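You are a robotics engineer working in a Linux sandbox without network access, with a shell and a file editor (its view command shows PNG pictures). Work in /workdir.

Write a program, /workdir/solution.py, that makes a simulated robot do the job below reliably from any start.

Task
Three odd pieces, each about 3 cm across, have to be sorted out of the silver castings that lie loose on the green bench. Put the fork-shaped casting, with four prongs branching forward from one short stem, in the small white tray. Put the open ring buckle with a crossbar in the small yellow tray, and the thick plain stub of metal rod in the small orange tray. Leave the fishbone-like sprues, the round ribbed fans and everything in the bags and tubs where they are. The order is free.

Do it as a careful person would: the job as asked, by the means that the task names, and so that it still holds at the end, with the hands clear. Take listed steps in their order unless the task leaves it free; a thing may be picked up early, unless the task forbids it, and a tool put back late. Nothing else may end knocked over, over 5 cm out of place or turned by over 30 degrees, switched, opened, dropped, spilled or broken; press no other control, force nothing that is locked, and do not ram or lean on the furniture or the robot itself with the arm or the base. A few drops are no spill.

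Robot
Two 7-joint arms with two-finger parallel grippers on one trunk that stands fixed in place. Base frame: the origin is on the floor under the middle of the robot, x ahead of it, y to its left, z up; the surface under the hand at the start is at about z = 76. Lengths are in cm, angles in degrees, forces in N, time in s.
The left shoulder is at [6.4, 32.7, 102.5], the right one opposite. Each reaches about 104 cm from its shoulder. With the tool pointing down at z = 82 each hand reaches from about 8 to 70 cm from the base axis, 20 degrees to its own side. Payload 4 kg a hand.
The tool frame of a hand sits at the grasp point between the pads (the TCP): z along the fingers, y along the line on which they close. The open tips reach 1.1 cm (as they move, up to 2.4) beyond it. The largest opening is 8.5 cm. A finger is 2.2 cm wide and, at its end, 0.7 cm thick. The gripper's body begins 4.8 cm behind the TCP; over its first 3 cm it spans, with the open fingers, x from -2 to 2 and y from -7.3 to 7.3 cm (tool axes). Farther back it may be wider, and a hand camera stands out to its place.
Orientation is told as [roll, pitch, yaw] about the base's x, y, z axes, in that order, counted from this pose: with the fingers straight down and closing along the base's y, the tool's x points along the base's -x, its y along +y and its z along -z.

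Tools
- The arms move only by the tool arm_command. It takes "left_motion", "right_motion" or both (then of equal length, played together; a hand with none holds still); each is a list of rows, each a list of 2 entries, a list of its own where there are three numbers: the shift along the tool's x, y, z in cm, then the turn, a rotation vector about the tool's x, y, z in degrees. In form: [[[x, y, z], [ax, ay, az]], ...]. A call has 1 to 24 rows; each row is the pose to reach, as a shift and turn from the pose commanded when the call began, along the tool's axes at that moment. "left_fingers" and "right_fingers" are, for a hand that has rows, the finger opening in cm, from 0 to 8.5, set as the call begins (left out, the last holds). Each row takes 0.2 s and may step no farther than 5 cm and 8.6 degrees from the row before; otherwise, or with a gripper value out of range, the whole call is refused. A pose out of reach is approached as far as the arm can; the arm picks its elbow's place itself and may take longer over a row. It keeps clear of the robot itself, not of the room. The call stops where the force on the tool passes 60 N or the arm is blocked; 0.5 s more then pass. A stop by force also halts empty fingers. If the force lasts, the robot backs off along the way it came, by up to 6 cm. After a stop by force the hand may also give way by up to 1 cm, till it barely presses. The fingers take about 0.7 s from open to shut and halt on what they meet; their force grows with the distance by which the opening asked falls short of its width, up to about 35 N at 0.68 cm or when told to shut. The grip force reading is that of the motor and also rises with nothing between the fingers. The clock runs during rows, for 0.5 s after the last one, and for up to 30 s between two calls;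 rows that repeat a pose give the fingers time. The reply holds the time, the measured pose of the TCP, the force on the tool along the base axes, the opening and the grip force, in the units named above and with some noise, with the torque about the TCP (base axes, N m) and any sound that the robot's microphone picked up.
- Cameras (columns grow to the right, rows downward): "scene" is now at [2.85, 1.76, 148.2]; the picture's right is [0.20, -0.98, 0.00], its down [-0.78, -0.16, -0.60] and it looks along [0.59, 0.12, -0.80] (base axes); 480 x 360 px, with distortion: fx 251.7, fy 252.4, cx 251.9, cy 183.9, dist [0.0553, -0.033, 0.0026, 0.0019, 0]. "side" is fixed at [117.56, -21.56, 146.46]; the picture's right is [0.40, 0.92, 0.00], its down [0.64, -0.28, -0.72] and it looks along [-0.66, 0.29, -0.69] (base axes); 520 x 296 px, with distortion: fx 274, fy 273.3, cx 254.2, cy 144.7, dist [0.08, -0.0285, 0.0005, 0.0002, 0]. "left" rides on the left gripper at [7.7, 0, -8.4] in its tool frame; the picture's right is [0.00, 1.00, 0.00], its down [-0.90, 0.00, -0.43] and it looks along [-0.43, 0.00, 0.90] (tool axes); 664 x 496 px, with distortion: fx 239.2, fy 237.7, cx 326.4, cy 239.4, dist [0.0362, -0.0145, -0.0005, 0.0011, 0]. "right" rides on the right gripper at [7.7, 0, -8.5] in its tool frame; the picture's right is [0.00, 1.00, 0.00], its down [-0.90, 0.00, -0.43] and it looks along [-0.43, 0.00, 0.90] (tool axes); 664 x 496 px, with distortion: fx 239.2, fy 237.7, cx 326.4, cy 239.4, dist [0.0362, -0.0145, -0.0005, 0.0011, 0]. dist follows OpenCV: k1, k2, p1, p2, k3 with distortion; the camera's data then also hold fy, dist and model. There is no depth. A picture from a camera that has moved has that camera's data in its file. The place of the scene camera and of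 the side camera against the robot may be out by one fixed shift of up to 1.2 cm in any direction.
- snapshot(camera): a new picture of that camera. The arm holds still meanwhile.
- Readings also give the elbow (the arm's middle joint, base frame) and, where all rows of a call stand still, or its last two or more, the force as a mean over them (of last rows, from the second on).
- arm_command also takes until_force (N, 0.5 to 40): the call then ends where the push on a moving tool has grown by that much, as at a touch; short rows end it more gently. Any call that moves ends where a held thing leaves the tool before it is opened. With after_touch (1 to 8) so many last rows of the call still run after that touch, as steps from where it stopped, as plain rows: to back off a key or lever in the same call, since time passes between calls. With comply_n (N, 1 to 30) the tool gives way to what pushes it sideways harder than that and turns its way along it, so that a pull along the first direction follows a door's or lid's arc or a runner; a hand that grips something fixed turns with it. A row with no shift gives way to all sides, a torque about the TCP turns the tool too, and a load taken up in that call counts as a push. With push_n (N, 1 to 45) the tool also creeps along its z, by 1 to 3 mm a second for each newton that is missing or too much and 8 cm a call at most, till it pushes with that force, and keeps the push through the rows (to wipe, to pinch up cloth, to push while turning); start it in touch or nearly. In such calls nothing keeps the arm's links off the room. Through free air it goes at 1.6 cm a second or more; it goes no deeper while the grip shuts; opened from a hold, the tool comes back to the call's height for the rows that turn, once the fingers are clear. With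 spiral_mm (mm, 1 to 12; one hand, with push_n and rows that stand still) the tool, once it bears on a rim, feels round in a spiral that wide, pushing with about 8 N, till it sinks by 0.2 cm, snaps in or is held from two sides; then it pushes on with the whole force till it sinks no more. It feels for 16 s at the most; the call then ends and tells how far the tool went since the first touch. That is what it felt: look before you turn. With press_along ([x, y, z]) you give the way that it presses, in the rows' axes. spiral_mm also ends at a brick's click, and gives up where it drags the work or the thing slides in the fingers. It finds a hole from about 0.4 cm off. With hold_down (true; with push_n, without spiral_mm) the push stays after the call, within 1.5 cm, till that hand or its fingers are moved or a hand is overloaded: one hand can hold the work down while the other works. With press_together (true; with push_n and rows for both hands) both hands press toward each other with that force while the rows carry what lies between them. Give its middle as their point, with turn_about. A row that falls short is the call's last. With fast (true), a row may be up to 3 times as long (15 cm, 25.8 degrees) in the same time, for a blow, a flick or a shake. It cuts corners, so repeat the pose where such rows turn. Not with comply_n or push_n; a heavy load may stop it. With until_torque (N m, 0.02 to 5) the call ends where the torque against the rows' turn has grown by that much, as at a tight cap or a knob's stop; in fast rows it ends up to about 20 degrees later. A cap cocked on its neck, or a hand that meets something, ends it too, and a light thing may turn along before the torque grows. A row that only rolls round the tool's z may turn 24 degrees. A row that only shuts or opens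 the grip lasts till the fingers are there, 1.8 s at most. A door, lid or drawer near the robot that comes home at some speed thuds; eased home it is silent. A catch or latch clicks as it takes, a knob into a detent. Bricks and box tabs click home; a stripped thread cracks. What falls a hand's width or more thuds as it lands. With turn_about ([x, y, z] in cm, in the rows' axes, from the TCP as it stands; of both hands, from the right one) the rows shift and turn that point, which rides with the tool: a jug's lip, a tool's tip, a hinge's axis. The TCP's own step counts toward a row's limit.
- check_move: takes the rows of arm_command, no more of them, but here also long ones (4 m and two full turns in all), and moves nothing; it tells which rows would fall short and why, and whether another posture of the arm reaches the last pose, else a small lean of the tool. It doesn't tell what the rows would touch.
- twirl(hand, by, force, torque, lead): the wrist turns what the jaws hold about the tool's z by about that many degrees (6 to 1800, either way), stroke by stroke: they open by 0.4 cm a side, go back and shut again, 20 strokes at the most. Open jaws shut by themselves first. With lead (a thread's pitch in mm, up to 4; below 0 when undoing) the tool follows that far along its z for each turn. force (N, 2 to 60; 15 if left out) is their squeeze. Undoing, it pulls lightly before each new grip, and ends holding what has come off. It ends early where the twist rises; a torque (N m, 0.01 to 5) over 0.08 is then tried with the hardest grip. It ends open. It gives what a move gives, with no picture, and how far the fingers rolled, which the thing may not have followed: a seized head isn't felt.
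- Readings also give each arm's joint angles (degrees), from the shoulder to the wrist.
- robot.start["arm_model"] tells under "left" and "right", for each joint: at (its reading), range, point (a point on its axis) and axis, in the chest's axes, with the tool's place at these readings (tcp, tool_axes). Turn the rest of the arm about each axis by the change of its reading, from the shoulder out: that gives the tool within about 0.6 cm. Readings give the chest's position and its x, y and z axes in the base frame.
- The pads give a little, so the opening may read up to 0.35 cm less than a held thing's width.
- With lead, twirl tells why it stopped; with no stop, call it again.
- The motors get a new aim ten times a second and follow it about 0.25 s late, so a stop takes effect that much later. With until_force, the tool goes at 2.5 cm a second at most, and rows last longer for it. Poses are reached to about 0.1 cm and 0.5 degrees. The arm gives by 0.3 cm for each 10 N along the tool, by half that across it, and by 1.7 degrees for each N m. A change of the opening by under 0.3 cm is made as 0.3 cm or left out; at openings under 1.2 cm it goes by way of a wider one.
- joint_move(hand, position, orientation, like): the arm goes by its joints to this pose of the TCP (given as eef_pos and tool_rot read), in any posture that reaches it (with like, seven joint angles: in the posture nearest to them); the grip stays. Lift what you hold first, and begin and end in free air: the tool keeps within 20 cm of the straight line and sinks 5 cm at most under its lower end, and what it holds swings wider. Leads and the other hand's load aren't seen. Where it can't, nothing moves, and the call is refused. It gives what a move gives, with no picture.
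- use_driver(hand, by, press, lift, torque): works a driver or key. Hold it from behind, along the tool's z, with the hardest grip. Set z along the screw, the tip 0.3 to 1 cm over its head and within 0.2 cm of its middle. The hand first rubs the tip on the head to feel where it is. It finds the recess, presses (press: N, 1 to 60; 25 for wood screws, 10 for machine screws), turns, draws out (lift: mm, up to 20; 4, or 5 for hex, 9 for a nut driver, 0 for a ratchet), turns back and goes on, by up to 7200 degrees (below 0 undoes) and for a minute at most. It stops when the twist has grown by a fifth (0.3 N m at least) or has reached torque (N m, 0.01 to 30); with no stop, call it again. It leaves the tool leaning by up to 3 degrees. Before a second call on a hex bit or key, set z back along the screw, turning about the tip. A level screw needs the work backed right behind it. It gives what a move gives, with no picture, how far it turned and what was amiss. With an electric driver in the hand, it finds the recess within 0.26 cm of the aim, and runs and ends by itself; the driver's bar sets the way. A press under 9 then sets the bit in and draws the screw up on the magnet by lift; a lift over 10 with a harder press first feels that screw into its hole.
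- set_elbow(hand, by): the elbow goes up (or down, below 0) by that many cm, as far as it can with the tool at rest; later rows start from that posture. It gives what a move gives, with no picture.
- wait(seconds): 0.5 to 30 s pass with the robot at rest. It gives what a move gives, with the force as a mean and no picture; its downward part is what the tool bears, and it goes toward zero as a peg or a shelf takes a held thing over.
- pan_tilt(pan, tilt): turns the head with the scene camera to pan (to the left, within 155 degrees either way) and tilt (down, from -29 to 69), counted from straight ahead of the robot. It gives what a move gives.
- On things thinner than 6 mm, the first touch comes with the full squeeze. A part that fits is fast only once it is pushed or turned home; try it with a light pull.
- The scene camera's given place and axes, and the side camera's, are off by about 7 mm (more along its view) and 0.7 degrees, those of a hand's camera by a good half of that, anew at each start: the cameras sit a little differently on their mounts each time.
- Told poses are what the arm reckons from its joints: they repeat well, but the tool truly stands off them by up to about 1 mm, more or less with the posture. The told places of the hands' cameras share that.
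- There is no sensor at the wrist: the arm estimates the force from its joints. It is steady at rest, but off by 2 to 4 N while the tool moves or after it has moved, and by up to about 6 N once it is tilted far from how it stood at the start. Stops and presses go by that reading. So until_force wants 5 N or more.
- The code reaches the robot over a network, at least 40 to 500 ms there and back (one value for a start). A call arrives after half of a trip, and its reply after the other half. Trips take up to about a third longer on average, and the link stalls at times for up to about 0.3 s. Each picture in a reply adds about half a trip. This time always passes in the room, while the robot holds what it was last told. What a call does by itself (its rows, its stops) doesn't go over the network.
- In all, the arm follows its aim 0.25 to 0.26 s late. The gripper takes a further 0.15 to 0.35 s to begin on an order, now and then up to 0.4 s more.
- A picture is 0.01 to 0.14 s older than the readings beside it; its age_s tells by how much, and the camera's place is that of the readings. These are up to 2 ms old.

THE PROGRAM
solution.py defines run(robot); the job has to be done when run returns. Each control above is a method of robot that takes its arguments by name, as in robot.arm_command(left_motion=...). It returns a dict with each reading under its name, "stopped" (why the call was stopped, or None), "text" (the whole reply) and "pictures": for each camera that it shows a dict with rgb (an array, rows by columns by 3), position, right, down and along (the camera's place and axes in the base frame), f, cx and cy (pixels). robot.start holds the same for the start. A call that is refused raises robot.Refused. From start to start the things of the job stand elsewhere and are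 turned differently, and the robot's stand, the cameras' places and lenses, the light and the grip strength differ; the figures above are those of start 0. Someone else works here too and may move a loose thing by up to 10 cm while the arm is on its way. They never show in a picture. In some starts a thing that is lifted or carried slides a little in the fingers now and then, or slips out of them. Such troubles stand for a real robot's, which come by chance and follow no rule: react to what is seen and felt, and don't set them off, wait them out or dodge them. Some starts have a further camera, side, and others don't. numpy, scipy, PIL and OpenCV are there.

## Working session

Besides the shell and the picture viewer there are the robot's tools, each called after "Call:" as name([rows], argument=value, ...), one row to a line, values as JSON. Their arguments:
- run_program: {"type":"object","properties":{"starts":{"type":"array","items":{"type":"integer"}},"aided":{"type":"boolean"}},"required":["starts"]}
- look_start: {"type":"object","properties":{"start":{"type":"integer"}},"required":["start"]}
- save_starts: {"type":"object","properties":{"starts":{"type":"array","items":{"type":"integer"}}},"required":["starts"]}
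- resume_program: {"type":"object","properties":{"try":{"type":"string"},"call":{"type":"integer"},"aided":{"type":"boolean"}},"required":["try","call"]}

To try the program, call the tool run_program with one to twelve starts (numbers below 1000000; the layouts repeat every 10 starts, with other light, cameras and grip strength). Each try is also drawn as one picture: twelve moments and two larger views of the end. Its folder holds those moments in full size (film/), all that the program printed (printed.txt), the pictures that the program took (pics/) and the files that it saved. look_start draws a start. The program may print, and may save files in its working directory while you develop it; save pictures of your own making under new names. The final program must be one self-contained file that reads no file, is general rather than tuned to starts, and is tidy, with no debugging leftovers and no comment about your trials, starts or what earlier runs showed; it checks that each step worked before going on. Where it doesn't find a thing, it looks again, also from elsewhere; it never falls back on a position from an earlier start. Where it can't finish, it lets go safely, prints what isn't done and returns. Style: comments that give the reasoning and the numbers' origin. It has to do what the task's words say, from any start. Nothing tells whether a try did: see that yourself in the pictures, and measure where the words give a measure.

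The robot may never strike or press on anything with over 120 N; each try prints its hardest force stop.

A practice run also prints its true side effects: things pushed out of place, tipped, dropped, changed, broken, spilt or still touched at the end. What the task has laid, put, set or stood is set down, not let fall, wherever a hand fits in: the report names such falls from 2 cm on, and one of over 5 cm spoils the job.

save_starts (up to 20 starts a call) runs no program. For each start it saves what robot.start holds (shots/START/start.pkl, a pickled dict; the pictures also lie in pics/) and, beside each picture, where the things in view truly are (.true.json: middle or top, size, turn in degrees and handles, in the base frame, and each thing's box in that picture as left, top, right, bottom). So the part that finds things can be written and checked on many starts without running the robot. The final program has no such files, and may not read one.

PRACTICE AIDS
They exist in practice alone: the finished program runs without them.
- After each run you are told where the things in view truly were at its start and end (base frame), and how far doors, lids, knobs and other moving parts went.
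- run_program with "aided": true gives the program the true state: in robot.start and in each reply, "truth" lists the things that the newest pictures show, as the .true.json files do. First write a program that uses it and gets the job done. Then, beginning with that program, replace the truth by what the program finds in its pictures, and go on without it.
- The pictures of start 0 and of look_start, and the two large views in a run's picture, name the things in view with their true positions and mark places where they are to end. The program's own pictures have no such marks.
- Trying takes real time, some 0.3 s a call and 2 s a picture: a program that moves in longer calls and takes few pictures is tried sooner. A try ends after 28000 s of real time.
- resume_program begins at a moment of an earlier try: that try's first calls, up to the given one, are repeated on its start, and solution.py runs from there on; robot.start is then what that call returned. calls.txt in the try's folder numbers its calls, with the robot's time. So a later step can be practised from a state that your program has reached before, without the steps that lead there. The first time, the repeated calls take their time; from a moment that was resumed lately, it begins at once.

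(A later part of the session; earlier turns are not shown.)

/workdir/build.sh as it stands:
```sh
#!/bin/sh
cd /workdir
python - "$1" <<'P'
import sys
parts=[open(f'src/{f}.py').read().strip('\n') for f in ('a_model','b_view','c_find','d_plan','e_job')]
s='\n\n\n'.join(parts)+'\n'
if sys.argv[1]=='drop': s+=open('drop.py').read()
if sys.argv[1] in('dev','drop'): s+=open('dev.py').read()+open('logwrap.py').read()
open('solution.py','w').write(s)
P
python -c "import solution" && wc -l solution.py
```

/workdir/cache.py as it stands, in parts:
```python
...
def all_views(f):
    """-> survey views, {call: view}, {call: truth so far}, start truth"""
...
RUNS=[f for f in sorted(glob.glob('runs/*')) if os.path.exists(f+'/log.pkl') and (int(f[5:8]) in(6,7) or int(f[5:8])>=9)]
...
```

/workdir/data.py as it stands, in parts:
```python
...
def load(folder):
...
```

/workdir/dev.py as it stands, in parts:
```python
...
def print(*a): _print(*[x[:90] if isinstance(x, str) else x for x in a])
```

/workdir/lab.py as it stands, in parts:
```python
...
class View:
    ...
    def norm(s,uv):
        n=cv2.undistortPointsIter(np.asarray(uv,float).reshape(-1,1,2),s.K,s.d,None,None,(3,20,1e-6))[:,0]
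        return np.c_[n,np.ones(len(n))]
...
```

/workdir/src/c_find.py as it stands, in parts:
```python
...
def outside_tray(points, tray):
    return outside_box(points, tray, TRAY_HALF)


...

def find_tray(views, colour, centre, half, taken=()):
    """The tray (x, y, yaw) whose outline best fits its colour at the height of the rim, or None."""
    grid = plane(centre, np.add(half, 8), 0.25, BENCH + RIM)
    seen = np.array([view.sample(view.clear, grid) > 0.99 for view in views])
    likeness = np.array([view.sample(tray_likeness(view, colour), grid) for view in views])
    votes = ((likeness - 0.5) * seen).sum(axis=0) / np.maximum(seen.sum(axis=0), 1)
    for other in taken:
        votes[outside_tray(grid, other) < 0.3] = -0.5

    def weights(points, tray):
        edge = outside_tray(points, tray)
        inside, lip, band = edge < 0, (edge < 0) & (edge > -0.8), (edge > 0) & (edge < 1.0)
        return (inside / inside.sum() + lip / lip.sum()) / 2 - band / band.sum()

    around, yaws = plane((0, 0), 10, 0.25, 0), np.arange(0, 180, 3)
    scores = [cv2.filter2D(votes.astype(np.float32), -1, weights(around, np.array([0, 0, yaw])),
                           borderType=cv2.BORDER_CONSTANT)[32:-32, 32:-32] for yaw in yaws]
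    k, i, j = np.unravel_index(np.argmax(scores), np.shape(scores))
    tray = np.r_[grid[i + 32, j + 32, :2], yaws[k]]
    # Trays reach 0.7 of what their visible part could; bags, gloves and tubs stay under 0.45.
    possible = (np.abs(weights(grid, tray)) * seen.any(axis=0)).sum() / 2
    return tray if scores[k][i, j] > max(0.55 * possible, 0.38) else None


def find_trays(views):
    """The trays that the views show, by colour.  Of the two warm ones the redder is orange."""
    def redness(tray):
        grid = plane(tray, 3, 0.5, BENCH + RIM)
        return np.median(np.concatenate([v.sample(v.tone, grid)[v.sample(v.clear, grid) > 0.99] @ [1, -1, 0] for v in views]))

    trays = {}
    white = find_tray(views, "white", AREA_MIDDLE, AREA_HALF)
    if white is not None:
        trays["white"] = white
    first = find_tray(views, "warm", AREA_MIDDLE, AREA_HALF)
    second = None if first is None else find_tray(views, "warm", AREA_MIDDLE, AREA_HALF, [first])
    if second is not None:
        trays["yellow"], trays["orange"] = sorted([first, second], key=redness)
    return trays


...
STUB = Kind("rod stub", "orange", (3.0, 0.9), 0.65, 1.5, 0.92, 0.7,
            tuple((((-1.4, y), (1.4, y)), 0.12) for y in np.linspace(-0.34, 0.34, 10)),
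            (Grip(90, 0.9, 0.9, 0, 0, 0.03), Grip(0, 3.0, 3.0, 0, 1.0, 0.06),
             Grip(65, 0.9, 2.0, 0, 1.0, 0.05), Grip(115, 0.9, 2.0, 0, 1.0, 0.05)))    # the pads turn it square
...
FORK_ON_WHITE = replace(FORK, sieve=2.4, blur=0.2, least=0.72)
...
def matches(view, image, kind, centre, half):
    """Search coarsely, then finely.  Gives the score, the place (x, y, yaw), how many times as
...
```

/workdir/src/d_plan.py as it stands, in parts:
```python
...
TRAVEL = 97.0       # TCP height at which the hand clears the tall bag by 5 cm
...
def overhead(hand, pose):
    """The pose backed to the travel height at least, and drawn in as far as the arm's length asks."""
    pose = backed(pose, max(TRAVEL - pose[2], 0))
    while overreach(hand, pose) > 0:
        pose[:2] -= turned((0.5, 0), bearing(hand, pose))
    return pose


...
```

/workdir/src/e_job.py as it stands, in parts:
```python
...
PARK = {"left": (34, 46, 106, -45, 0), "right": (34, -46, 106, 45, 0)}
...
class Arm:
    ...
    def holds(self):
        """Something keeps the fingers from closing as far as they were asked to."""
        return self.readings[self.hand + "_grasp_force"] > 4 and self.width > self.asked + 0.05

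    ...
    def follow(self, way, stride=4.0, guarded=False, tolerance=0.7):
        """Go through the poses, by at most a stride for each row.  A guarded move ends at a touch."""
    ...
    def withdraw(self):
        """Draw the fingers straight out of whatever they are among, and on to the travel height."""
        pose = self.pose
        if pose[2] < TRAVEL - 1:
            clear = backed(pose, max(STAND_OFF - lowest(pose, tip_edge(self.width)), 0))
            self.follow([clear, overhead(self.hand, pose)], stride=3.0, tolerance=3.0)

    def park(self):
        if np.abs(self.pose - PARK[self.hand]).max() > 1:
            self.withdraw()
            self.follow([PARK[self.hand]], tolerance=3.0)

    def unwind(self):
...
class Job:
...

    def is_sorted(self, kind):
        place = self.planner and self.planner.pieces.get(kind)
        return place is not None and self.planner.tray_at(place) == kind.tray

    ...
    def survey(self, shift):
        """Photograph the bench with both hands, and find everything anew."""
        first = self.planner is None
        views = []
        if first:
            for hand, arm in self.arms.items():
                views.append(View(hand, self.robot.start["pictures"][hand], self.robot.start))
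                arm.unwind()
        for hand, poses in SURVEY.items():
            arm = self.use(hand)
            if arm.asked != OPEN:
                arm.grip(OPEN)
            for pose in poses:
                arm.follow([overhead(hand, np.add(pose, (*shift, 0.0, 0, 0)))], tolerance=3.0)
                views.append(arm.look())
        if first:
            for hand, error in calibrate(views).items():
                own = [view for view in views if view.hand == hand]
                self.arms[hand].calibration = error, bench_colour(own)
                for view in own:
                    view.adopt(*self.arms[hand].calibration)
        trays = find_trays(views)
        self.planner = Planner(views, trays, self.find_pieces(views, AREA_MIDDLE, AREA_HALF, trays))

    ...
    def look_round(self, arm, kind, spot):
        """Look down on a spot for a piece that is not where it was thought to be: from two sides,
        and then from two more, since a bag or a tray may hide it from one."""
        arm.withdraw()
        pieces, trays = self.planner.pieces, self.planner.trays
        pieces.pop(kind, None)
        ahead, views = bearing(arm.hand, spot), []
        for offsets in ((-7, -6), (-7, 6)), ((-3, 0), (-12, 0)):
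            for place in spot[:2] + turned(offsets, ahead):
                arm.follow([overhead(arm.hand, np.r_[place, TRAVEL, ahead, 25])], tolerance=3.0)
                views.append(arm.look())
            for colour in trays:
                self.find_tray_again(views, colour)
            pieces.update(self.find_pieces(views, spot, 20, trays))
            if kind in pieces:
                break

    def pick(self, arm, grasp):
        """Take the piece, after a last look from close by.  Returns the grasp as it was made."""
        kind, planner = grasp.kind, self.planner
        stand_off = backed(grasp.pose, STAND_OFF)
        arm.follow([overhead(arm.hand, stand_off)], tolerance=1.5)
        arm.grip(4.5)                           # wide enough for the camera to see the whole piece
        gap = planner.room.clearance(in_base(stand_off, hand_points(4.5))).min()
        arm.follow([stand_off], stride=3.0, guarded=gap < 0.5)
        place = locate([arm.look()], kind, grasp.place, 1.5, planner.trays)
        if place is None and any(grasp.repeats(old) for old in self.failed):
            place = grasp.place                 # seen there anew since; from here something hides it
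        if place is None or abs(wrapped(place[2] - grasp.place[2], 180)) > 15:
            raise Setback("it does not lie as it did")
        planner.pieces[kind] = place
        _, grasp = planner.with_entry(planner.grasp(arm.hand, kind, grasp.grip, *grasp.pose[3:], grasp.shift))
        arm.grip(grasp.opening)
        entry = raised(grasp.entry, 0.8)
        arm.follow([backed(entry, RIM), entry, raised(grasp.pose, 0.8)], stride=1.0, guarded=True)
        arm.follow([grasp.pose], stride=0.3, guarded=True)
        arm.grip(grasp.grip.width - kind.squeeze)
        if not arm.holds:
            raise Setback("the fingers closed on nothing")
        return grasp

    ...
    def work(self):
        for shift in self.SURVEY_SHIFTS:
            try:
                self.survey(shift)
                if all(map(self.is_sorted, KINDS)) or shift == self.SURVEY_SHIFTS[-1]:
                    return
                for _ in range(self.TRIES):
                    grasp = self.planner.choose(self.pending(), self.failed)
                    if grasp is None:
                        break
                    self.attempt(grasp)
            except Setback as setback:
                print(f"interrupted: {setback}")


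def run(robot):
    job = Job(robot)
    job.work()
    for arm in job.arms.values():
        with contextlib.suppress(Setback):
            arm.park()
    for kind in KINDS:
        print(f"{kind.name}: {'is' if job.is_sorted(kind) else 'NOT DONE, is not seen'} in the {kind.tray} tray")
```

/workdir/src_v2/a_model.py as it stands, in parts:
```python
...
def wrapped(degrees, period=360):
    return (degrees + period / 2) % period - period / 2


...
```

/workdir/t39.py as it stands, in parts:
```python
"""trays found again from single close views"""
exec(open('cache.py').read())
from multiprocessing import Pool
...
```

```bash
cd /workdir && python - <<'P'
import pickle,glob,numpy as np,cv2
L=pickle.load(open('runs/014_start78/log.pkl','rb'))
print(L[42][1]); print(L[42][2]['text'][:900])
for f in sorted(glob.glob('runs/01[0234]*')):
    L=pickle.load(open(f+'/log.pkl','rb')); o=[]
    for n,kw,r,t in L:
        for h in('left','right'):
            a=kw.get(h+'_fingers')
            if a is not None and min(abs(a-x) for x in(0.2,2.05,1.42,2.2,1.5,2.3))<.005: o.append(f"{h[0]}{a:.2f}>{r[h+'_grip_width']:.2f}:{r[h+'_grasp_force']:.0f}")
    print(f[5:],*o)
ims=[]
for f,idx in(('runs/014_start70',(134,141)),('runs/014_start79',(126,130,132,134))):
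    L=pickle.load(open(f+'/log.pkl','rb'))
    for i in idx:
        n,kw,r,t=L[i]; im=r['pictures'][kw['camera']]['rgb'].astype(np.uint8)[:400,66:598].copy(); cv2.putText(im,str(i),(5,20),0,.7,(255,0,0),2); ims.append(im)
cv2.imwrite('view/m.png',np.vstack([np.hstack(ims[i:i+3]) for i in range(0,len(ims),3)])[...,::-1])
P
```

```text
{'right_motion': [[[0, 0, 0], [0, 0, 0]]], 'right_fingers': 2.2}
time_s: 131.7
left_eef_pos: [34.13, 45.97, 106.05]
left_tool_rot: [0.0, 0.1, 134.8]
left_force: [1.3, -1.2, 0.8]
left_mean force: [1.47, -1.19, 0.72]
left_wrist_torque: [0.12, -0.02, 0.11]
left_grip_width: 8.51
left_grasp_force: 0.0
left_joint angles: [25.3, -0.9, 50.4, 104.5, 0.7, 76.0, 70.1]
left_elbow: [6.12, 33.81, 144.6]
right_eef_pos: [73.33, -10.1, 78.41]
right_tool_rot: [-0.2, 0.5, -175.9]
right_force: [-0.4, -2.0, 2.9]
right_mean force: [-0.5, -1.91, 2.98]
right_wrist_torque: [0.14, -0.06, 0.06]
right_grip_width: 2.53
right_grasp_force: 5.1
right_joint angles: [14.8, 73.1, -18.7, 28.9, 18.1, 78.9, -19.7]
right_elbow: [45.0, -23.31, 114.89]
right joints allow a turn about the tool's z of: [160.0, -200.0]
chest position: [-0.0, 0.02, 102.47]
chest axes: [[1.0, 0.0, 0.0001], [0.0, 1.0, 0.0], [-0.0001, 0.0, 1.0]]
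head pan, tilt: [-1.6, 50.7]
010_start31 l2.05>2.35:17 l2.05>2.35:16 l0.20>0.89:30 r1.50>1.80:19
010_start32 r0.20>0.87:21 r2.05>2.41:18 l2.20>2.52:18 l1.42>1.96:14 l1.42>1.71:17
010_start34 r0.20>0.13:0 r0.20>0.92:17 r1.42>1.72:16 r2.20>2.48:19
010_start35 r2.05>2.37:20 r0.20>0.91:28 l2.20>2.52:17
010_start36 r0.20>0.88:31 r0.20>0.92:30 l1.50>1.80:18 r2.05>2.36:19
010_start39 l2.05>2.35:18 r0.20>0.93:18 l2.20>2.48:18
010_start40 l2.05>2.31:18 l2.20>2.48:18 l0.20>0.92:21
010_start43 r0.20>0.92:19 l2.05>2.36:19 l1.50>1.80:18
010_start47 r2.30>3.00:30 l2.05>2.38:18 l2.20>2.54:17
010_start48 r2.20>2.48:18 r0.20>0.92:18 l2.05>2.24:12 l2.05>2.32:20
012_start50 l2.05>2.37:20 l0.20>0.88:29 r0.20>0.92:20 l2.20>2.52:18 l2.20>2.52:18 l2.05>2.32:17
012_start51 l2.05>2.36:18 l0.20>0.91:21 r1.50>1.79:18 r0.20>0.87:25 r2.05>2.32:18
012_start52 l2.20>2.52:14 r0.20>0.92:20 r2.05>2.37:16 l2.20>2.52:17 l2.05>2.37:18 r2.30>3.00:16
012_start53 r0.20>0.88:31 l1.50>1.80:20 r1.42>1.72:20 l2.05>2.36:21 r0.20>0.92:32 l1.50>1.76:20
012_start55 r2.05>2.31:18 r0.20>0.88:22 l2.20>2.48:16 r2.05>2.41:17 r2.20>2.52:18
012_start56 r0.20>0.92:18 l1.50>1.80:18 r2.30>3.00:19 r2.05>2.36:19 r2.05>2.36:18 l2.20>2.52:18
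012_start58 r2.20>2.48:17 r2.20>2.52:18 r0.20>0.92:36 r2.30>3.00:39 l2.05>2.32:17 l1.42>1.72:17 l1.42>1.72:17
012_start59 l2.05>2.33:19 r0.20>0.93:25 l1.50>1.78:18 l1.50>1.78:19 r0.20>0.89:23 r2.05>2.44:18
013_start60 l2.05>2.33:18 l0.20>0.87:24 l2.20>2.51:17
013_start61 l2.05>2.37:20 l0.20>0.91:30 r1.50>1.79:20
013_start62 r0.20>0.93:8 l2.20>2.52:17 r2.05>2.35:18
013_start63 r0.20>0.27:0 r2.05>2.38:18 l2.20>2.50:18 l2.20>2.50:18 r2.30>3.00:20
013_start64 r0.20>0.92:21 r1.42>1.72:16 r2.20>2.16:0 l2.20>2.52:18
013_start65 r2.05>2.35:18 r0.20>0.88:20 l2.20>2.52:19
013_start66 r0.20>0.23:1 r0.20>0.87:30 l1.50>1.79:20 r2.05>2.37:20
013_start67 r2.30>3.00:26 l2.05>2.36:18 l1.42>1.72:18 l2.20>2.52:20 l2.20>2.48:17
013_start68 r2.20>2.48:17 r0.20>0.92:21 l2.05>2.31:16
013_start69 l2.05>2.05:0 r0.20>0.92:28 l2.20>2.49:19 l2.05>2.31:19 l2.05>2.31:19 l2.20>2.60:19
014_start70 l2.05>2.37:18 l1.42>1.73:17 l0.20>0.92:13 r0.20>0.87:14 r2.20>2.48:18 r2.20>2.60:18 r2.20>2.60:17 l2.20>2.60:16
014_start71 l2.05>1.99:0 r2.05>2.36:18 l0.20>0.91:17 r0.20>0.87:18 r1.50>1.81:17 l2.20>2.53:16 l1.42>1.77:18
014_start73 r0.20>0.89:22 l2.05>2.31:18 l1.50>1.82:18 l1.50>1.75:16 l1.42>1.75:18 r0.20>0.92:18 l1.50>1.75:18
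014_start74 r0.20>0.92:30 r2.20>2.55:17 r2.05>2.35:19 r0.20>0.87:31 l2.05>2.44:19 l1.50>1.79:19
014_start75 r2.05>2.32:19 r0.20>0.88:22 r2.20>2.48:19 r0.20>0.68:38 r2.20>2.52:20 r1.42>1.72:18
014_start77 r2.30>3.00:21 r2.30>3.00:21 l1.42>1.71:5 l2.20>2.52:6 l1.50>1.83:6 l1.42>1.68:6
014_start78 r2.20>2.53:5
014_start79 l2.05>2.03:0 l2.05>2.37:18 l1.42>1.76:21 r0.20>0.91:20 l2.20>2.48:20 l2.20>2.48:17 r0.20>0.88:13
```

View /workdir/view/m.png

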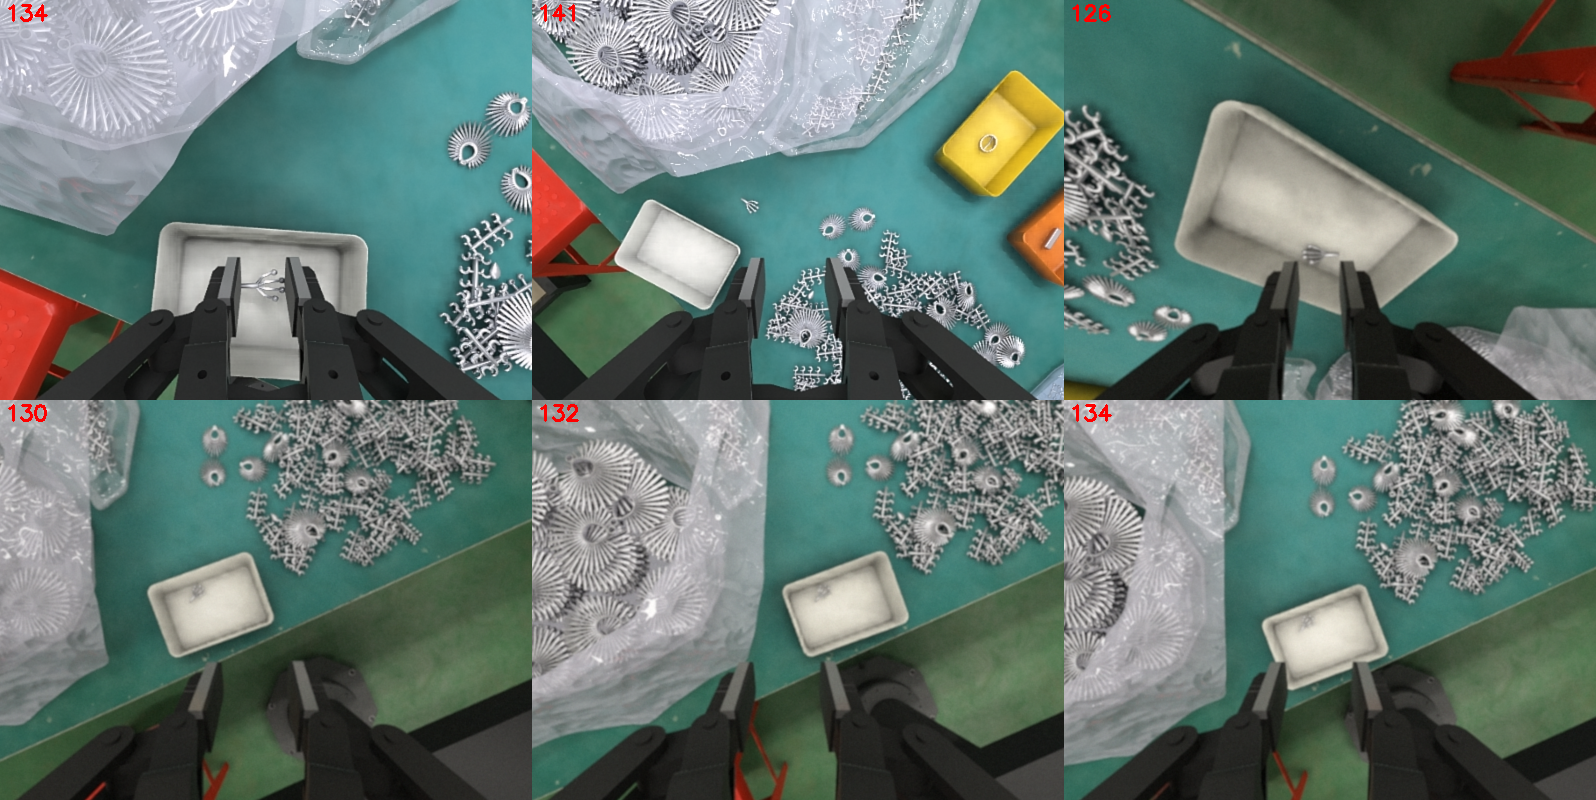

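```bash
cd /workdir && cat > t40.py <<'P'
src=open('cache.py').read()
exec(src)
s=open('src/c_find.py').read()
a=s.index('def find_tray('); b=s.index('def find_trays')
exec(s[a:b].replace('def find_tray','def ft').replace('return tray if scores[k][i, j] > max(0.55 * possible, 0.38) else None','return tray,scores[k][i,j],possible'))
from multiprocessing import Pool
def one(f):
    cv2.setNumThreads(1)
    S,V,TT,T=all_views(f); out=[]; trays=find_trays(S); last=dict(T)
    for j,(i,v) in enumerate(V.items()):
        last={**last,**TT[i]}
        tr={c:np.r_[last[c][:2],last[c][3]] for c in trays if c in last}
        if v.tool[0][2]>90 or abs(v.opening-4.5)<.2: continue
        for c in tr:
            if outside_tray(v.tool[0],tr[c])>0: continue
            t,sc,po=ft([v],'white' if c=='white' else 'warm',tr[c],11,[tr[o] for o in tr if o!=c])
            # the same view with the tray's colour blanked: what would clutter score?
            t2,sc2,po2=ft([v],'white' if c=='white' else 'warm',tr[c],11,list(tr.values()))
            out.append((f[-2:],i,c,*[round(float(x),2) for x in(sc,po,sc/po,np.linalg.norm(t[:2]-tr[c][:2]),wrapped(t[2]-tr[c][2],180),sc2,po2)]))
    return out
with Pool(2) as P: R=sum(P.map(one,[r for r in RUNS if int(r[5:8])>=12],1),[])
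print(len(R)); 
for key in(3,5): print(*sorted(R,key=lambda r:r[key])[:8],sep='\n'); print()
print(*sorted(R,key=lambda r:-r[6])[:5],sep='\n'); print()
print(*sorted(R,key=lambda r:-r[8])[:5],sep='\n')
S,V,TT,T=all_views('runs/014_start79')
for i in [i for i in V if i>=126][:16]:
    v=V[i]; print(i,[[(round(float(a),2),round(float(c),2)) for a,b,c,d in matches(v,-1.*v.rgb.min(axis=2),replace(FORK_ON_WHITE,least=.4,sieve=sv,blur=bl),np.array([49.2,15.6]),.6)] for sv,bl in((2.4,.2),(1.6,.2),(1.6,.15),(1.2,.1))])
P
time python t40.py
```

```text
153
('70', 134, 'white', 0.36, 0.47, 0.77, 0.25, 2.0, 0.17, 0.99)
('70', 155, 'white', 0.37, 0.46, 0.8, 0.25, -1.0, 0.17, 1.0)
('59', 142, 'yellow', 0.41, 0.44, 0.93, 0.0, 1.0, 0.17, 0.0)
('59', 146, 'yellow', 0.43, 0.48, 0.91, 0.35, 4.0, 0.17, 0.0)
('79', 151, 'orange', 0.44, 0.52, 0.86, 2.0, -9.0, 0.34, 1.0)
('79', 155, 'orange', 0.45, 0.53, 0.85, 2.0, -9.0, 0.37, 1.0)
('64', 53, 'yellow', 0.46, 0.52, 0.89, 0.0, -2.0, 0.14, 0.06)
('64', 57, 'yellow', 0.46, 0.52, 0.88, 0.0, 1.0, 0.13, 0.01)

('64', 85, 'white', 0.56, 0.73, 0.77, 0.25, -1.0, 0.22, 0.3)
('70', 134, 'white', 0.36, 0.47, 0.77, 0.25, 2.0, 0.17, 0.99)
('53', 133, 'white', 0.65, 0.83, 0.79, 0.25, 1.0, 0.22, 0.86)
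('53', 128, 'white', 0.64, 0.8, 0.8, 0.25, 1.0, 0.2, 0.29)
('64', 89, 'white', 0.64, 0.79, 0.8, 0.25, -1.0, 0.21, 0.25)
('70', 155, 'white', 0.37, 0.46, 0.8, 0.25, -1.0, 0.17, 1.0)
('67', 107, 'white', 0.57, 0.7, 0.81, 0.25, 0.0, 0.19, 0.64)
('50', 108, 'white', 0.65, 0.8, 0.82, 0.25, 0.0, 0.16, 0.16)

('79', 149, 'orange', 0.53, 0.62, 0.85, 2.0, -9.0, 0.2, 0.34)
('79', 151, 'orange', 0.44, 0.52, 0.86, 2.0, -9.0, 0.34, 1.0)
('79', 155, 'orange', 0.45, 0.53, 0.85, 2.0, -9.0, 0.37, 1.0)
('59', 115, 'orange', 0.57, 0.69, 0.83, 1.77, -9.0, 0.31, 0.96)
('59', 109, 'orange', 0.66, 0.77, 0.86, 1.75, -9.0, 0.22, 0.77)

('66', 50, 'orange', 0.62, 0.65, 0.97, 0.0, 0.0, 0.38, 0.67)
('66', 54, 'orange', 0.67, 0.69, 0.96, 0.0, 0.0, 0.38, 0.69)
('79', 155, 'orange', 0.45, 0.53, 0.85, 2.0, -9.0, 0.37, 1.0)
('50', 76, 'orange', 0.62, 0.64, 0.96, 0.25, 0.0, 0.36, 0.97)
('79', 151, 'orange', 0.44, 0.52, 0.86, 2.0, -9.0, 0.34, 1.0)
126 [[(0.82, 0.68)], [(0.81, 0.69)], [(0.74, 0.71)], [(0.59, 0.8)]]
130 [[(0.69, 0.83)], [(0.54, 0.84)], [(0.51, 0.84)], [(0.51, 0.86)]]
132 [[(0.47, 0.85)], [(0.48, 0.86)], [(0.46, 0.86)], [(0.46, 0.94)]]
134 [[(0.6, 0.85)], [], [], []]
136 [[(0.72, 0.84)], [(0.54, 0.84)], [(0.51, 0.86)], [(0.41, 0.88)]]
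141 [[], [], [], []]
149 [[], [], [], []]
151 [[], [], [], []]
155 [[], [], [], []]
159 [[], [], [], [(0.62, 0.77)]]
161 [[(0.5, 0.81)], [], [], [(0.46, 0.8)]]
163 [[], [], [], []]
165 [[], [], [], []]
167 [[], [], [], []]
171 [[(0.45, 0.88)], [(0.44, 0.91)], [], []]
173 [[(0.57, 0.78)], [(0.47, 0.79)], [(0.44, 0.8)], []]
real	2m10.028s
user	3m58.826s
sys	0m8.346s
```

```bash
cd /workdir && python - <<'P'
s=open('src/c_find.py').read()
s=s.replace('''    # Trays reach 0.7 of what their visible part could; bags, gloves and tubs stay under 0.45.
    possible = (np.abs(weights(grid, tray)) * seen.any(axis=0)).sum() / 2
    return tray if scores[k][i, j] > max(0.55 * possible, 0.38) else None''','''    # Trays reach 0.7 of what their visible part could; bags, gloves and tubs stay under 0.45.
    # The fingers may hide over half of a tray, but a mere corner is not enough.
    possible = (np.abs(weights(grid, tray)) * seen.any(axis=0)).sum() / 2
    return tray if scores[k][i, j] > 0.55 * max(possible, 0.5) else None''')
open('src/c_find.py','w').write(s)
s=open('src/e_job.py').read()
s=s.replace('''        """Something keeps the fingers from closing as far as they were asked to."""
        return self.readings[self.hand + "_grasp_force"] > 4 and self.width > self.asked + 0.05''','''        """Something keeps the fingers from closing as far as they were asked to.  Empty
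        fingers read up to 1 N, and the weakest grip 5 N."""
        return self.readings[self.hand + "_grasp_force"] > 2 and self.width > self.asked + 0.1''')
s=s.replace('''    def park(self):
        if np.abs(self.pose - PARK[self.hand]).max() > 1:
            self.withdraw()
            self.follow([PARK[self.hand]], tolerance=3.0)
''','''    def travel(self, goal):
        """Through free air to the goal, or over it.  A leaning hand swings its wrist out as it
        turns, so the poses on the way are drawn in as well."""
        self.withdraw()
        way = np.linspace(self.pose, overhead(self.hand, np.array(goal, float)), 6)[1:]
        self.follow([overhead(self.hand, pose) for pose in way], tolerance=3.0)

    def park(self):
        if np.abs(self.pose - PARK[self.hand]).max() > 1:
            self.travel(PARK[self.hand])
''')
s=s.replace("arm.follow([overhead(hand, np.add(pose, (*shift, 0.0, 0, 0)))], tolerance=3.0)","arm.travel(np.add(pose, (*shift, 0, 0, 0)))")
s=s.replace('''        arm.withdraw()
        pieces, trays = self.planner.pieces''','''        pieces, trays = self.planner.pieces''')
s=s.replace("arm.follow([overhead(arm.hand, np.r_[place, TRAVEL, ahead, 25])], tolerance=3.0)","arm.travel((*place, TRAVEL, ahead, 25))")
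s=s.replace("arm.follow([overhead(arm.hand, stand_off)], tolerance=1.5)","arm.travel(stand_off)")
s=s.replace('''                print(f"interrupted: {setback}")
''','''                print(f"interrupted: {setback}")
                self.rest()
''')
s=s.replace('''    def is_sorted(self, kind):''','''    def rest(self):
        """Both arms to their waiting places, as far as they get."""
        for arm in self.arms.values():
            with contextlib.suppress(Setback):
                arm.park()

    def is_sorted(self, kind):''')
s=s.replace('''    for arm in job.arms.values():
        with contextlib.suppress(Setback):
            arm.park()
    for kind''','''    job.rest()
    for kind''')
open('src/e_job.py','w').write(s)
P
grep -n "withdraw" src/e_job.py; ./build.sh drop; python show.py runs/014_start75 205 222 stub
```

```text
88:    def withdraw(self):
98:        self.withdraw()
296:        arm.withdraw()
1163 solution.py
93 t206.6 (8s) r 6   [78.48, -17.87, 82.38] h0 p6 F [-3.5, 0.6, -1.3] w 0.68 38.6 
94   snap right [('stub', [78.9, -17.9, 80.3], -180.0, 90)]
95 t209.1 (5s) r 8 G  [78.55, -18.08, 78.85] h0 p6 F [0.4, 0.8, 3.2] w 0.68 38.2 
96 t210.3 (3s) r 1  1.7000000000000002 [78.57, -18.13, 78.84] h0 p6 F [0.4, -1.0, 4.8] w 1.68 0.0 
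97 t211.7 (3s) r 4   [78.5, -17.99, 83.49] h-0 p6 F [-0.8, 1.4, -1.4] w 1.68 0.1 
98   snap right [('stub', [79.0, -18.1, 76.7], 180.0, 90)]
99 t212.7 (1s) r 1  1.7000000000000002 [78.48, -18.01, 83.43] h-0 p6 F [-0.7, 1.3, -1.4] w 1.68 0.1 
100 t214.4 (3s) r 6   [74.13, -18.49, 97.03] h-0 p6 F [-1.8, 0.5, -1.4] w 1.68 0.1 
101 t216.0 (3s) r 3   [72.83, -25.37, 97.04] h12 p25 F [-1.6, 2.2, -1.3] w 1.68 0.1 
102   snap right [('stub', [79.0, -18.1, 76.7], 180.0, 90)]
103 t218.2 (4s) r 4   [70.45, -13.57, 96.88] h12 p25 F [-2.4, 0.9, 0.0] w 1.68 0.1 
104   snap right [('stub', [79.0, -18.1, 76.7], 180.0, 90)]
```

```bash
cd /workdir && cat > t41.py <<'P'
exec(open('cache.py').read())
S,V,TT,T=all_views('runs/014_start75')
def st(w): return replace(STUB,least=.6,strokes=tuple((((-1.4, y), (1.4, y)), 0.12) for y in np.linspace(-w, w, 10)))
KS=[st(w) for w in(.34,.3,.26)]
for i,v in V.items():
    if 'stub' in TT[i]:
        p=TT[i]['stub']
        if p[2]<77 and np.linalg.norm(v.position-p[:3])<40: print(i,p,round(np.linalg.norm(v.position-p[:3])),[[(round(float(a),2),round(float(c),1)) for a,b,c,d in matches(v,v.rgb.min(axis=2),k,p,.8)][:1] for k in KS])
P
python t41.py
```

```text
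4 [ 67.3  -4.   76.3 -92.    0. ] 35 [[(0.98, 2.9)], [(0.98, 3.0)], [(0.97, 3.1)]]
6 [ 67.3  -4.   76.3 -92.    0. ] 37 [[(0.98, 3.0)], [(0.98, 3.0)], [(0.96, 3.1)]]
8 [ 67.3  -4.   76.3 -92.    0. ] 32 [[(0.98, 3.1)], [(0.98, 3.2)], [(0.97, 3.2)]]
10 [ 67.3  -4.   76.3 -92.    0. ] 35 [[], [], []]
15 [ 67.3  -4.   76.3 -92.    0. ] 39 [[(0.98, 3.2)], [(0.98, 3.3)], [(0.96, 3.3)]]
23 [ 67.3  -4.   76.3 -92.    0. ] 36 [[(0.9, 2.4)], [(0.9, 2.5)], [(0.89, 2.5)]]
28 [ 67.3  -4.   76.3 -92.    0. ] 20 [[(0.95, 3.2)], [(0.96, 3.3)], [(0.94, 3.3)]]
40 [ 67.3  -4.   76.3 -92.    0. ] 34 [[(0.98, 3.1)], [(0.98, 3.1)], [(0.96, 3.2)]]
42 [ 67.3  -4.   76.3 -92.    0. ] 31 [[(0.98, 3.2)], [(0.98, 3.3)], [(0.96, 3.3)]]
46 [ 67.3  -4.   76.3 -92.    0. ] 17 [[(0.99, 3.2)], [(0.99, 3.3)], [(0.97, 3.4)]]
58 [ 69.2 -14.6  76.4 180.   90. ] 32 [[(0.91, 2.8)], [(0.95, 3.0)], [(0.97, 3.1)]]
60 [ 69.2 -14.6  76.4 180.   90. ] 32 [[(0.92, 2.9)], [(0.95, 3.0)], [(0.97, 3.2)]]
62 [ 69.2 -14.6  76.4 180.   90. ] 31 [[(0.92, 2.8)], [(0.95, 3.0)], [(0.97, 3.1)]]
64 [ 69.2 -14.6  76.4 180.   90. ] 32 [[(0.91, 2.9)], [(0.95, 3.1)], [(0.97, 3.2)]]
68 [ 69.2 -14.6  76.4 180.   90. ] 18 [[], [], []]
80 [ 69.2 -14.6  76.4 180.   90. ] 38 [[(0.93, 2.7)], [(0.96, 2.8)], [(0.98, 2.9)]]
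86 [ 69.2 -14.6  76.4 180.   90. ] 16 [[(0.92, 3.1)], [(0.96, 3.3)], [(0.98, 3.5)]]
98 [ 79.  -18.1  76.7 180.   90. ] 17 [[(0.9, 2.9)], [(0.94, 3.1)], [(0.97, 3.4)]]
102 [ 79.  -18.1  76.7 180.   90. ] 32 [[(0.91, 2.6)], [(0.94, 2.7)], [(0.97, 2.8)]]
104 [ 79.  -18.1  76.7 180.   90. ] 32 [[(0.89, 2.5)], [(0.93, 2.6)], [(0.96, 2.8)]]
106 [ 79.  -18.1  76.7 180.   90. ] 31 [[(0.91, 2.5)], [(0.94, 2.6)], [(0.97, 2.7)]]
108 [ 79.  -18.1  76.7 180.   90. ] 32 [[(0.89, 2.3)], [(0.93, 2.4)], [(0.96, 2.5)]]
112 [ 79.  -18.1  76.7 180.   90. ] 32 [[], [], []]
129 [ 79.  -18.1  76.7 180.   90. ] 17 [[(0.83, 2.4)], [(0.88, 2.6)], [(0.93, 2.7)]]
137 [ 79.  -18.1  76.7 180.   90. ] 23 [[(0.94, 2.9)], [(0.96, 3.1)], [(0.97, 3.2)]]
141 [ 79.  -18.1  76.7 180.   90. ] 23 [[(0.93, 2.9)], [(0.96, 3.1)], [(0.97, 3.2)]]
149 [ 79.  -18.1  76.7 180.   90. ] 33 [[(0.89, 2.6)], [(0.93, 2.8)], [(0.96, 2.9)]]
151 [ 79.  -18.1  76.7 180.   90. ] 36 [[], [], []]
153 [ 79.  -18.1  76.7 180.   90. ] 34 [[(0.91, 2.5)], [(0.95, 2.7)], [(0.97, 2.8)]]
```

```bash
cd /workdir && python - <<'P'
s=open('src/c_find.py').read()
s=s.replace("np.linspace(-0.34, 0.34, 10)","np.linspace(-0.28, 0.28, 9)")
open('src/c_find.py','w').write(s)
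P
./build.sh; awk 'length>110{print FILENAME":"FNR": "length}' src/*.py | wc -l; awk 'length>110{print FILENAME":"FNR": "$0}' src/*.py; python -m pyflakes solution.py 2>&1 | head; python -m pycodestyle --version; sed -n 150,330p src/e_job.py
```

```text
1106 solution.py
31
src/b_view.py:169:     colours = np.log(np.concatenate([v.sample(v.rgb, grid)[v.sample(v.clear, grid) > 0.99] for v in views]) + 4)
src/c_find.py:54:         return np.median(np.concatenate([v.sample(v.tone, grid)[v.sample(v.clear, grid) > 0.99] @ [1, -1, 0] for v in views]))
src/c_find.py:107:              Grip(65, 0.9, 2.0, 0, 1.0, 0.05), Grip(115, 0.9, 2.0, 0, 1.0, 0.05)))    # the pads turn it square
src/c_find.py:131:         cv2.polylines(image, [np.round(pixels * 16).astype(np.int32)], False, 255, round(width / step * fine), shift=4)
src/c_find.py:152:     top = cv2.morphologyEx(cv2.GaussianBlur(top, (0, 0), kind.blur / step), cv2.MORPH_TOPHAT, disc(kind.sieve, step))
src/c_find.py:169:             for score, x, y, yaw in peaks(view, image, kind, (x, y), 0.24, 0.04, range(yaw - 12, yaw + 13, 2), 1):
src/c_find.py:170:                 grid, (drawn, mask) = plane((x, y), MARGIN, 0.04, BENCH + kind.top), pattern(kind, yaw % 360, 0.04)
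src/c_find.py:174:                     yield (score, np.array([x, y, yaw]), top[metal & clear].mean() / (np.median(top[ground]) + 1e-3),
src/c_find.py:184:         if contrast > 1.3 and (bare > 0.25 or any(outside_tray(place, tray) < -0.8 for tray in trays.values())):
src/c_find.py:187:         for score, place, contrast, _ in matches(view, -1.0 * silver, FORK_ON_WHITE, trays["white"], TRAY_HALF[0]):
src/c_find.py:196:     rows = np.array([row for view in views for row in sightings(view, kind, centre, half, trays)]).reshape(-1, 4)
src/c_find.py:197:     agree = (distance.cdist(rows[:, 1:3], rows[:, 1:3]) < 0.7) & (np.abs(wrapped(rows[:, 3:] - rows[:, 3], 180)) < 20)
src/d_plan.py:53:             layers.append(cv2.remap(low if z < RIM else high, cells[..., 1], cells[..., 0], cv2.INTER_NEAREST))
src/d_plan.py:83:     return np.concatenate([box_points(*box, spacing) for box, spacing in zip(gripper_boxes(opening), spacings)])
src/d_plan.py:135:     graph = sparse.diags([length * (flat[:-jump] + flat[jump:]) for length, jump in zip(lengths, jumps)], jumps)
src/d_plan.py:186:         turns = self.at_height([[(0.0, 0, 0, heading, pitch) for pitch in pitches] for heading in headings], height)
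src/d_plan.py:207:         gaps = [np.maximum(-0.8 - outside_tray(points, tray) if colour == inside else outside_tray(points, tray), height - RIM)
src/d_plan.py:220:                 + np.interp(low, (-3, 0.7), (20, 0)) + np.interp(hull.min(axis=-1), (-4, -0.3, 1.5), (17, 1.4, 0)))
src/d_plan.py:231:         pose[2] = (TRAY_FLOOR if self.tray_at(place) else 0) - PRESS - lowest(pose, tip_edge(grip.span + PLAY))
src/d_plan.py:241:         costs = np.interp(gaps, (-0.4, 0.1, 0.5), (40, 1, 0)) + [0.3 * bool(o.slide) + 0.5 * abs(o.slide) for o in options]
src/d_plan.py:247:         variants = [(pitch, 0) for pitch in range(-24, 41, 2)] + [(0, shift) for shift in (-0.7, -0.35, 0.35, 0.7)]
src/d_plan.py:255:                 costs = self.crowding(kind, descent, grip.span + PLAY, self.tray_at(self.pieces[kind])).max(axis=0)
src/d_plan.py:268:         costs = np.abs(poses - grasp.pose)[..., 3:] @ [0.004, 0.05] + 0.25 * np.linalg.norm(spots, axis=1)[:, None, None]
src/d_plan.py:275:             costs[within] += self.crowding(grasp.kind, poses[within], grasp.grip.width + PLAY, grasp.kind.tray)
src/d_plan.py:299:         costs = (np.interp(room, (1.5, 3.5, 6), (1.0, 0.13, 0.04))[..., None, None] + np.interp(clear, (-2, 0.3, 1.5), (6, 0.6, 0))
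src/d_plan.py:300:                  + 0.002 * np.abs(poses[..., 4] - grasp.pose[4]) + 10 * ~(feasible(grasp.hand, poses) & (poses[..., 4] < 46)))
src/d_plan.py:311:                 cost += 3 * sum(grasp.repeats(old) and old.hand == hand and abs(old.pose[3] - grasp.pose[3]) < 20
src/e_job.py:161:         return [kind for kind in self.planner.pieces if kind.tray in self.planner.trays and not self.is_sorted(kind)]
src/e_job.py:167:             in_tray = [(trays[kind.tray], TRAY_HALF[0])] if self.is_sorted(kind) and kind.tray in trays else []
src/e_job.py:202:         tray = find_tray(views, colour, trays[colour], 11, [trays[other] for other in trays if other != colour])
src/e_job.py:319:         print(f"{kind.name}: {'is' if job.is_sorted(kind) else 'NOT DONE, is not seen'} in the {kind.tray} tray")
python3.13: No module named pyflakes
        """Both arms to their waiting places, as far as they get."""
        for arm in self.arms.values():
            with contextlib.suppress(Setback):
                arm.park()

    def is_sorted(self, kind):
        place = self.planner and self.planner.pieces.get(kind)
        return place is not None and self.planner.tray_at(place) == kind.tray

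    def pending(self):
        """The pieces that are known, have a known tray and are not in it."""
        return [kind for kind in self.planner.pieces if kind.tray in self.planner.trays and not self.is_sorted(kind)]

    def find_pieces(self, views, centre, half, trays):
        """The places of the pieces that the views show.  A sorted one is looked for in its tray first."""
        places = {}
        for kind in KINDS:
            in_tray = [(trays[kind.tray], TRAY_HALF[0])] if self.is_sorted(kind) and kind.tray in trays else []
            for region in in_tray + [(centre, half)]:
                place = locate(views, kind, *region, trays)
                if place is not None:
                    places[kind] = place
                    break
        return places

    def survey(self, shift):
        """Photograph the bench with both hands, and find everything anew."""
        first = self.planner is None
        views = []
        if first:
            for hand, arm in self.arms.items():
                views.append(View(hand, self.robot.start["pictures"][hand], self.robot.start))
                arm.unwind()
        for hand, poses in SURVEY.items():
            arm = self.use(hand)
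            if arm.asked != OPEN:
                arm.grip(OPEN)
            for pose in poses:
                arm.travel(np.add(pose, (*shift, 0, 0, 0)))
                views.append(arm.look())
        if first:
            for hand, error in calibrate(views).items():
                own = [view for view in views if view.hand == hand]
                self.arms[hand].calibration = error, bench_colour(own)
                for view in own:
                    view.adopt(*self.arms[hand].calibration)
        trays = find_trays(views)
        self.planner = Planner(views, trays, self.find_pieces(views, AREA_MIDDLE, AREA_HALF, trays))

    def find_tray_again(self, views, colour):
        """Update a tray's place from new views; it may have been moved by 10 cm."""
        trays = self.planner.trays
        tray = find_tray(views, colour, trays[colour], 11, [trays[other] for other in trays if other != colour])
        if tray is not None:
            trays[colour] = tray
        return tray is not None

    def look_round(self, arm, kind, spot):
        """Look down on a spot for a piece that is not where it was thought to be: from two sides,
        and then from two more, since a bag or a tray may hide it from one."""
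        pieces, trays = self.planner.pieces, self.planner.trays
        pieces.pop(kind, None)
        ahead, views = bearing(arm.hand, spot), []
        for offsets in ((-7, -6), (-7, 6)), ((-3, 0), (-12, 0)):
            for place in spot[:2] + turned(offsets, ahead):
                arm.travel((*place, TRAVEL, ahead, 25))
                views.append(arm.look())
            for colour in trays:
                self.find_tray_again(views, colour)
            pieces.update(self.find_pieces(views, spot, 20, trays))
            if kind in pieces:
                break

    def pick(self, arm, grasp):
        """Take the piece, after a last look from close by.  Returns the grasp as it was made."""
        kind, planner = grasp.kind, self.planner
        stand_off = backed(grasp.pose, STAND_OFF)
        arm.travel(stand_off)
        arm.grip(4.5)                           # wide enough for the camera to see the whole piece
        gap = planner.room.clearance(in_base(stand_off, hand_points(4.5))).min()
        arm.follow([stand_off], stride=3.0, guarded=gap < 0.5)
        place = locate([arm.look()], kind, grasp.place, 1.5, planner.trays)
        if place is None and any(grasp.repeats(old) for old in self.failed):
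            place = grasp.place                 # seen there anew since; from here something hides it
        if place is None or abs(wrapped(place[2] - grasp.place[2], 180)) > 15:
            raise Setback("it does not lie as it did")
        planner.pieces[kind] = place
        _, grasp = planner.with_entry(planner.grasp(arm.hand, kind, grasp.grip, *grasp.pose[3:], grasp.shift))
        arm.grip(grasp.opening)
        entry = raised(grasp.entry, 0.8)
        arm.follow([backed(entry, RIM), entry, raised(grasp.pose, 0.8)], stride=1.0, guarded=True)
        arm.follow([grasp.pose], stride=0.3, guarded=True)
        arm.grip(grasp.grip.width - kind.squeeze)
        if not arm.holds:
            raise Setback("the fingers closed on nothing")
        return grasp

    def deliver(self, arm, grasp):
        """Carry the held piece to its tray and set it down."""
        planner, colour = self.planner, grasp.kind.tray
        entry = raised(grasp.entry, 0.8)
        arm.follow([raised(grasp.pose, 0.8), entry, grasp.at_height(backed(entry, RIM), CARRY)], stride=1.0)
        for _ in range(3):
            if not arm.holds:
                raise Setback("it slipped out of the fingers")
            expected = planner.trays[colour]
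            cost, goal = planner.set_down(grasp)
            if not np.isfinite(cost):
                raise Setback(f"the {colour} tray is out of this hand's reach")
            arm.follow(planner.carry(grasp, arm.pose, goal), stride=3.0)
            if not self.find_tray_again([arm.look()], colour):
                raise Setback(f"the {colour} tray is not where it was")
            shift = planner.trays[colour] - expected
            if arm.holds and np.linalg.norm(shift[:2]) < 1.0 and abs(wrapped(shift[2], 180)) < 10:
                # A piece that has slid in the fingers meets the floor early.
                arm.follow([raised(goal, 0.8), goal], stride=0.5, guarded=True, tolerance=1.5)
                arm.grip(grasp.grip.width + PLAY)
                arm.follow([raised(goal, STAND_OFF)], stride=1.5)
                place = locate([arm.look()], grasp.kind, grasp.piece_at(goal), 4, planner.trays)
                if place is None or planner.tray_at(place) != colour:
                    raise Setback("it is not to be seen in its tray")
                planner.pieces[grasp.kind] = place
                return
        raise Setback(f"the {colour} tray does not keep its place")

    def let_go(self, arm, grasp):
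        """Free the fingers.  A piece that they still hold is first put back where it lay."""
        if arm.holds:
            with contextlib.suppress(Setback):
                arm.follow([grasp.at_height(arm.pose, CARRY)], stride=1.0)
                arm.follow(self.planner.carry(grasp, arm.pose, grasp.entry), stride=3.0)
            with contextlib.suppress(Setback):
                arm.follow([grasp.at_height(arm.pose, 0)], stride=0.5, guarded=True)
        arm.grip(max(grasp.opening, arm.width))

    def attempt(self, grasp):
        arm = self.use(grasp.hand)
        try:
            grasp = self.pick(arm, grasp)
            self.deliver(arm, grasp)
            print(f"{grasp.kind.name}: set down in the {grasp.kind.tray} tray")
        except Setback as setback:
            print(f"{grasp.kind.name}: {setback}")
            self.failed.append(grasp)
            self.let_go(arm, grasp)
            self.look_round(arm, grasp.kind, arm.pose)
        arm.withdraw()

    def work(self):
        for shift in self.SURVEY_SHIFTS:
            try:
                self.survey(shift)
                if all(map(self.is_sorted, KINDS)) or shift == self.SURVEY_SHIFTS[-1]:
                    return
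                for _ in range(self.TRIES):
                    grasp = self.planner.choose(self.pending(), self.failed)
                    if grasp is None:
                        break
                    self.attempt(grasp)
            except Setback as setback:
                print(f"interrupted: {setback}")
                self.rest()


def run(robot):
    job = Job(robot)
    job.work()
    job.rest()
    for kind in KINDS:
        print(f"{kind.name}: {'is' if job.is_sorted(kind) else 'NOT DONE, is not seen'} in the {kind.tray} tray")
python3.13: No module named pycodestyle
```

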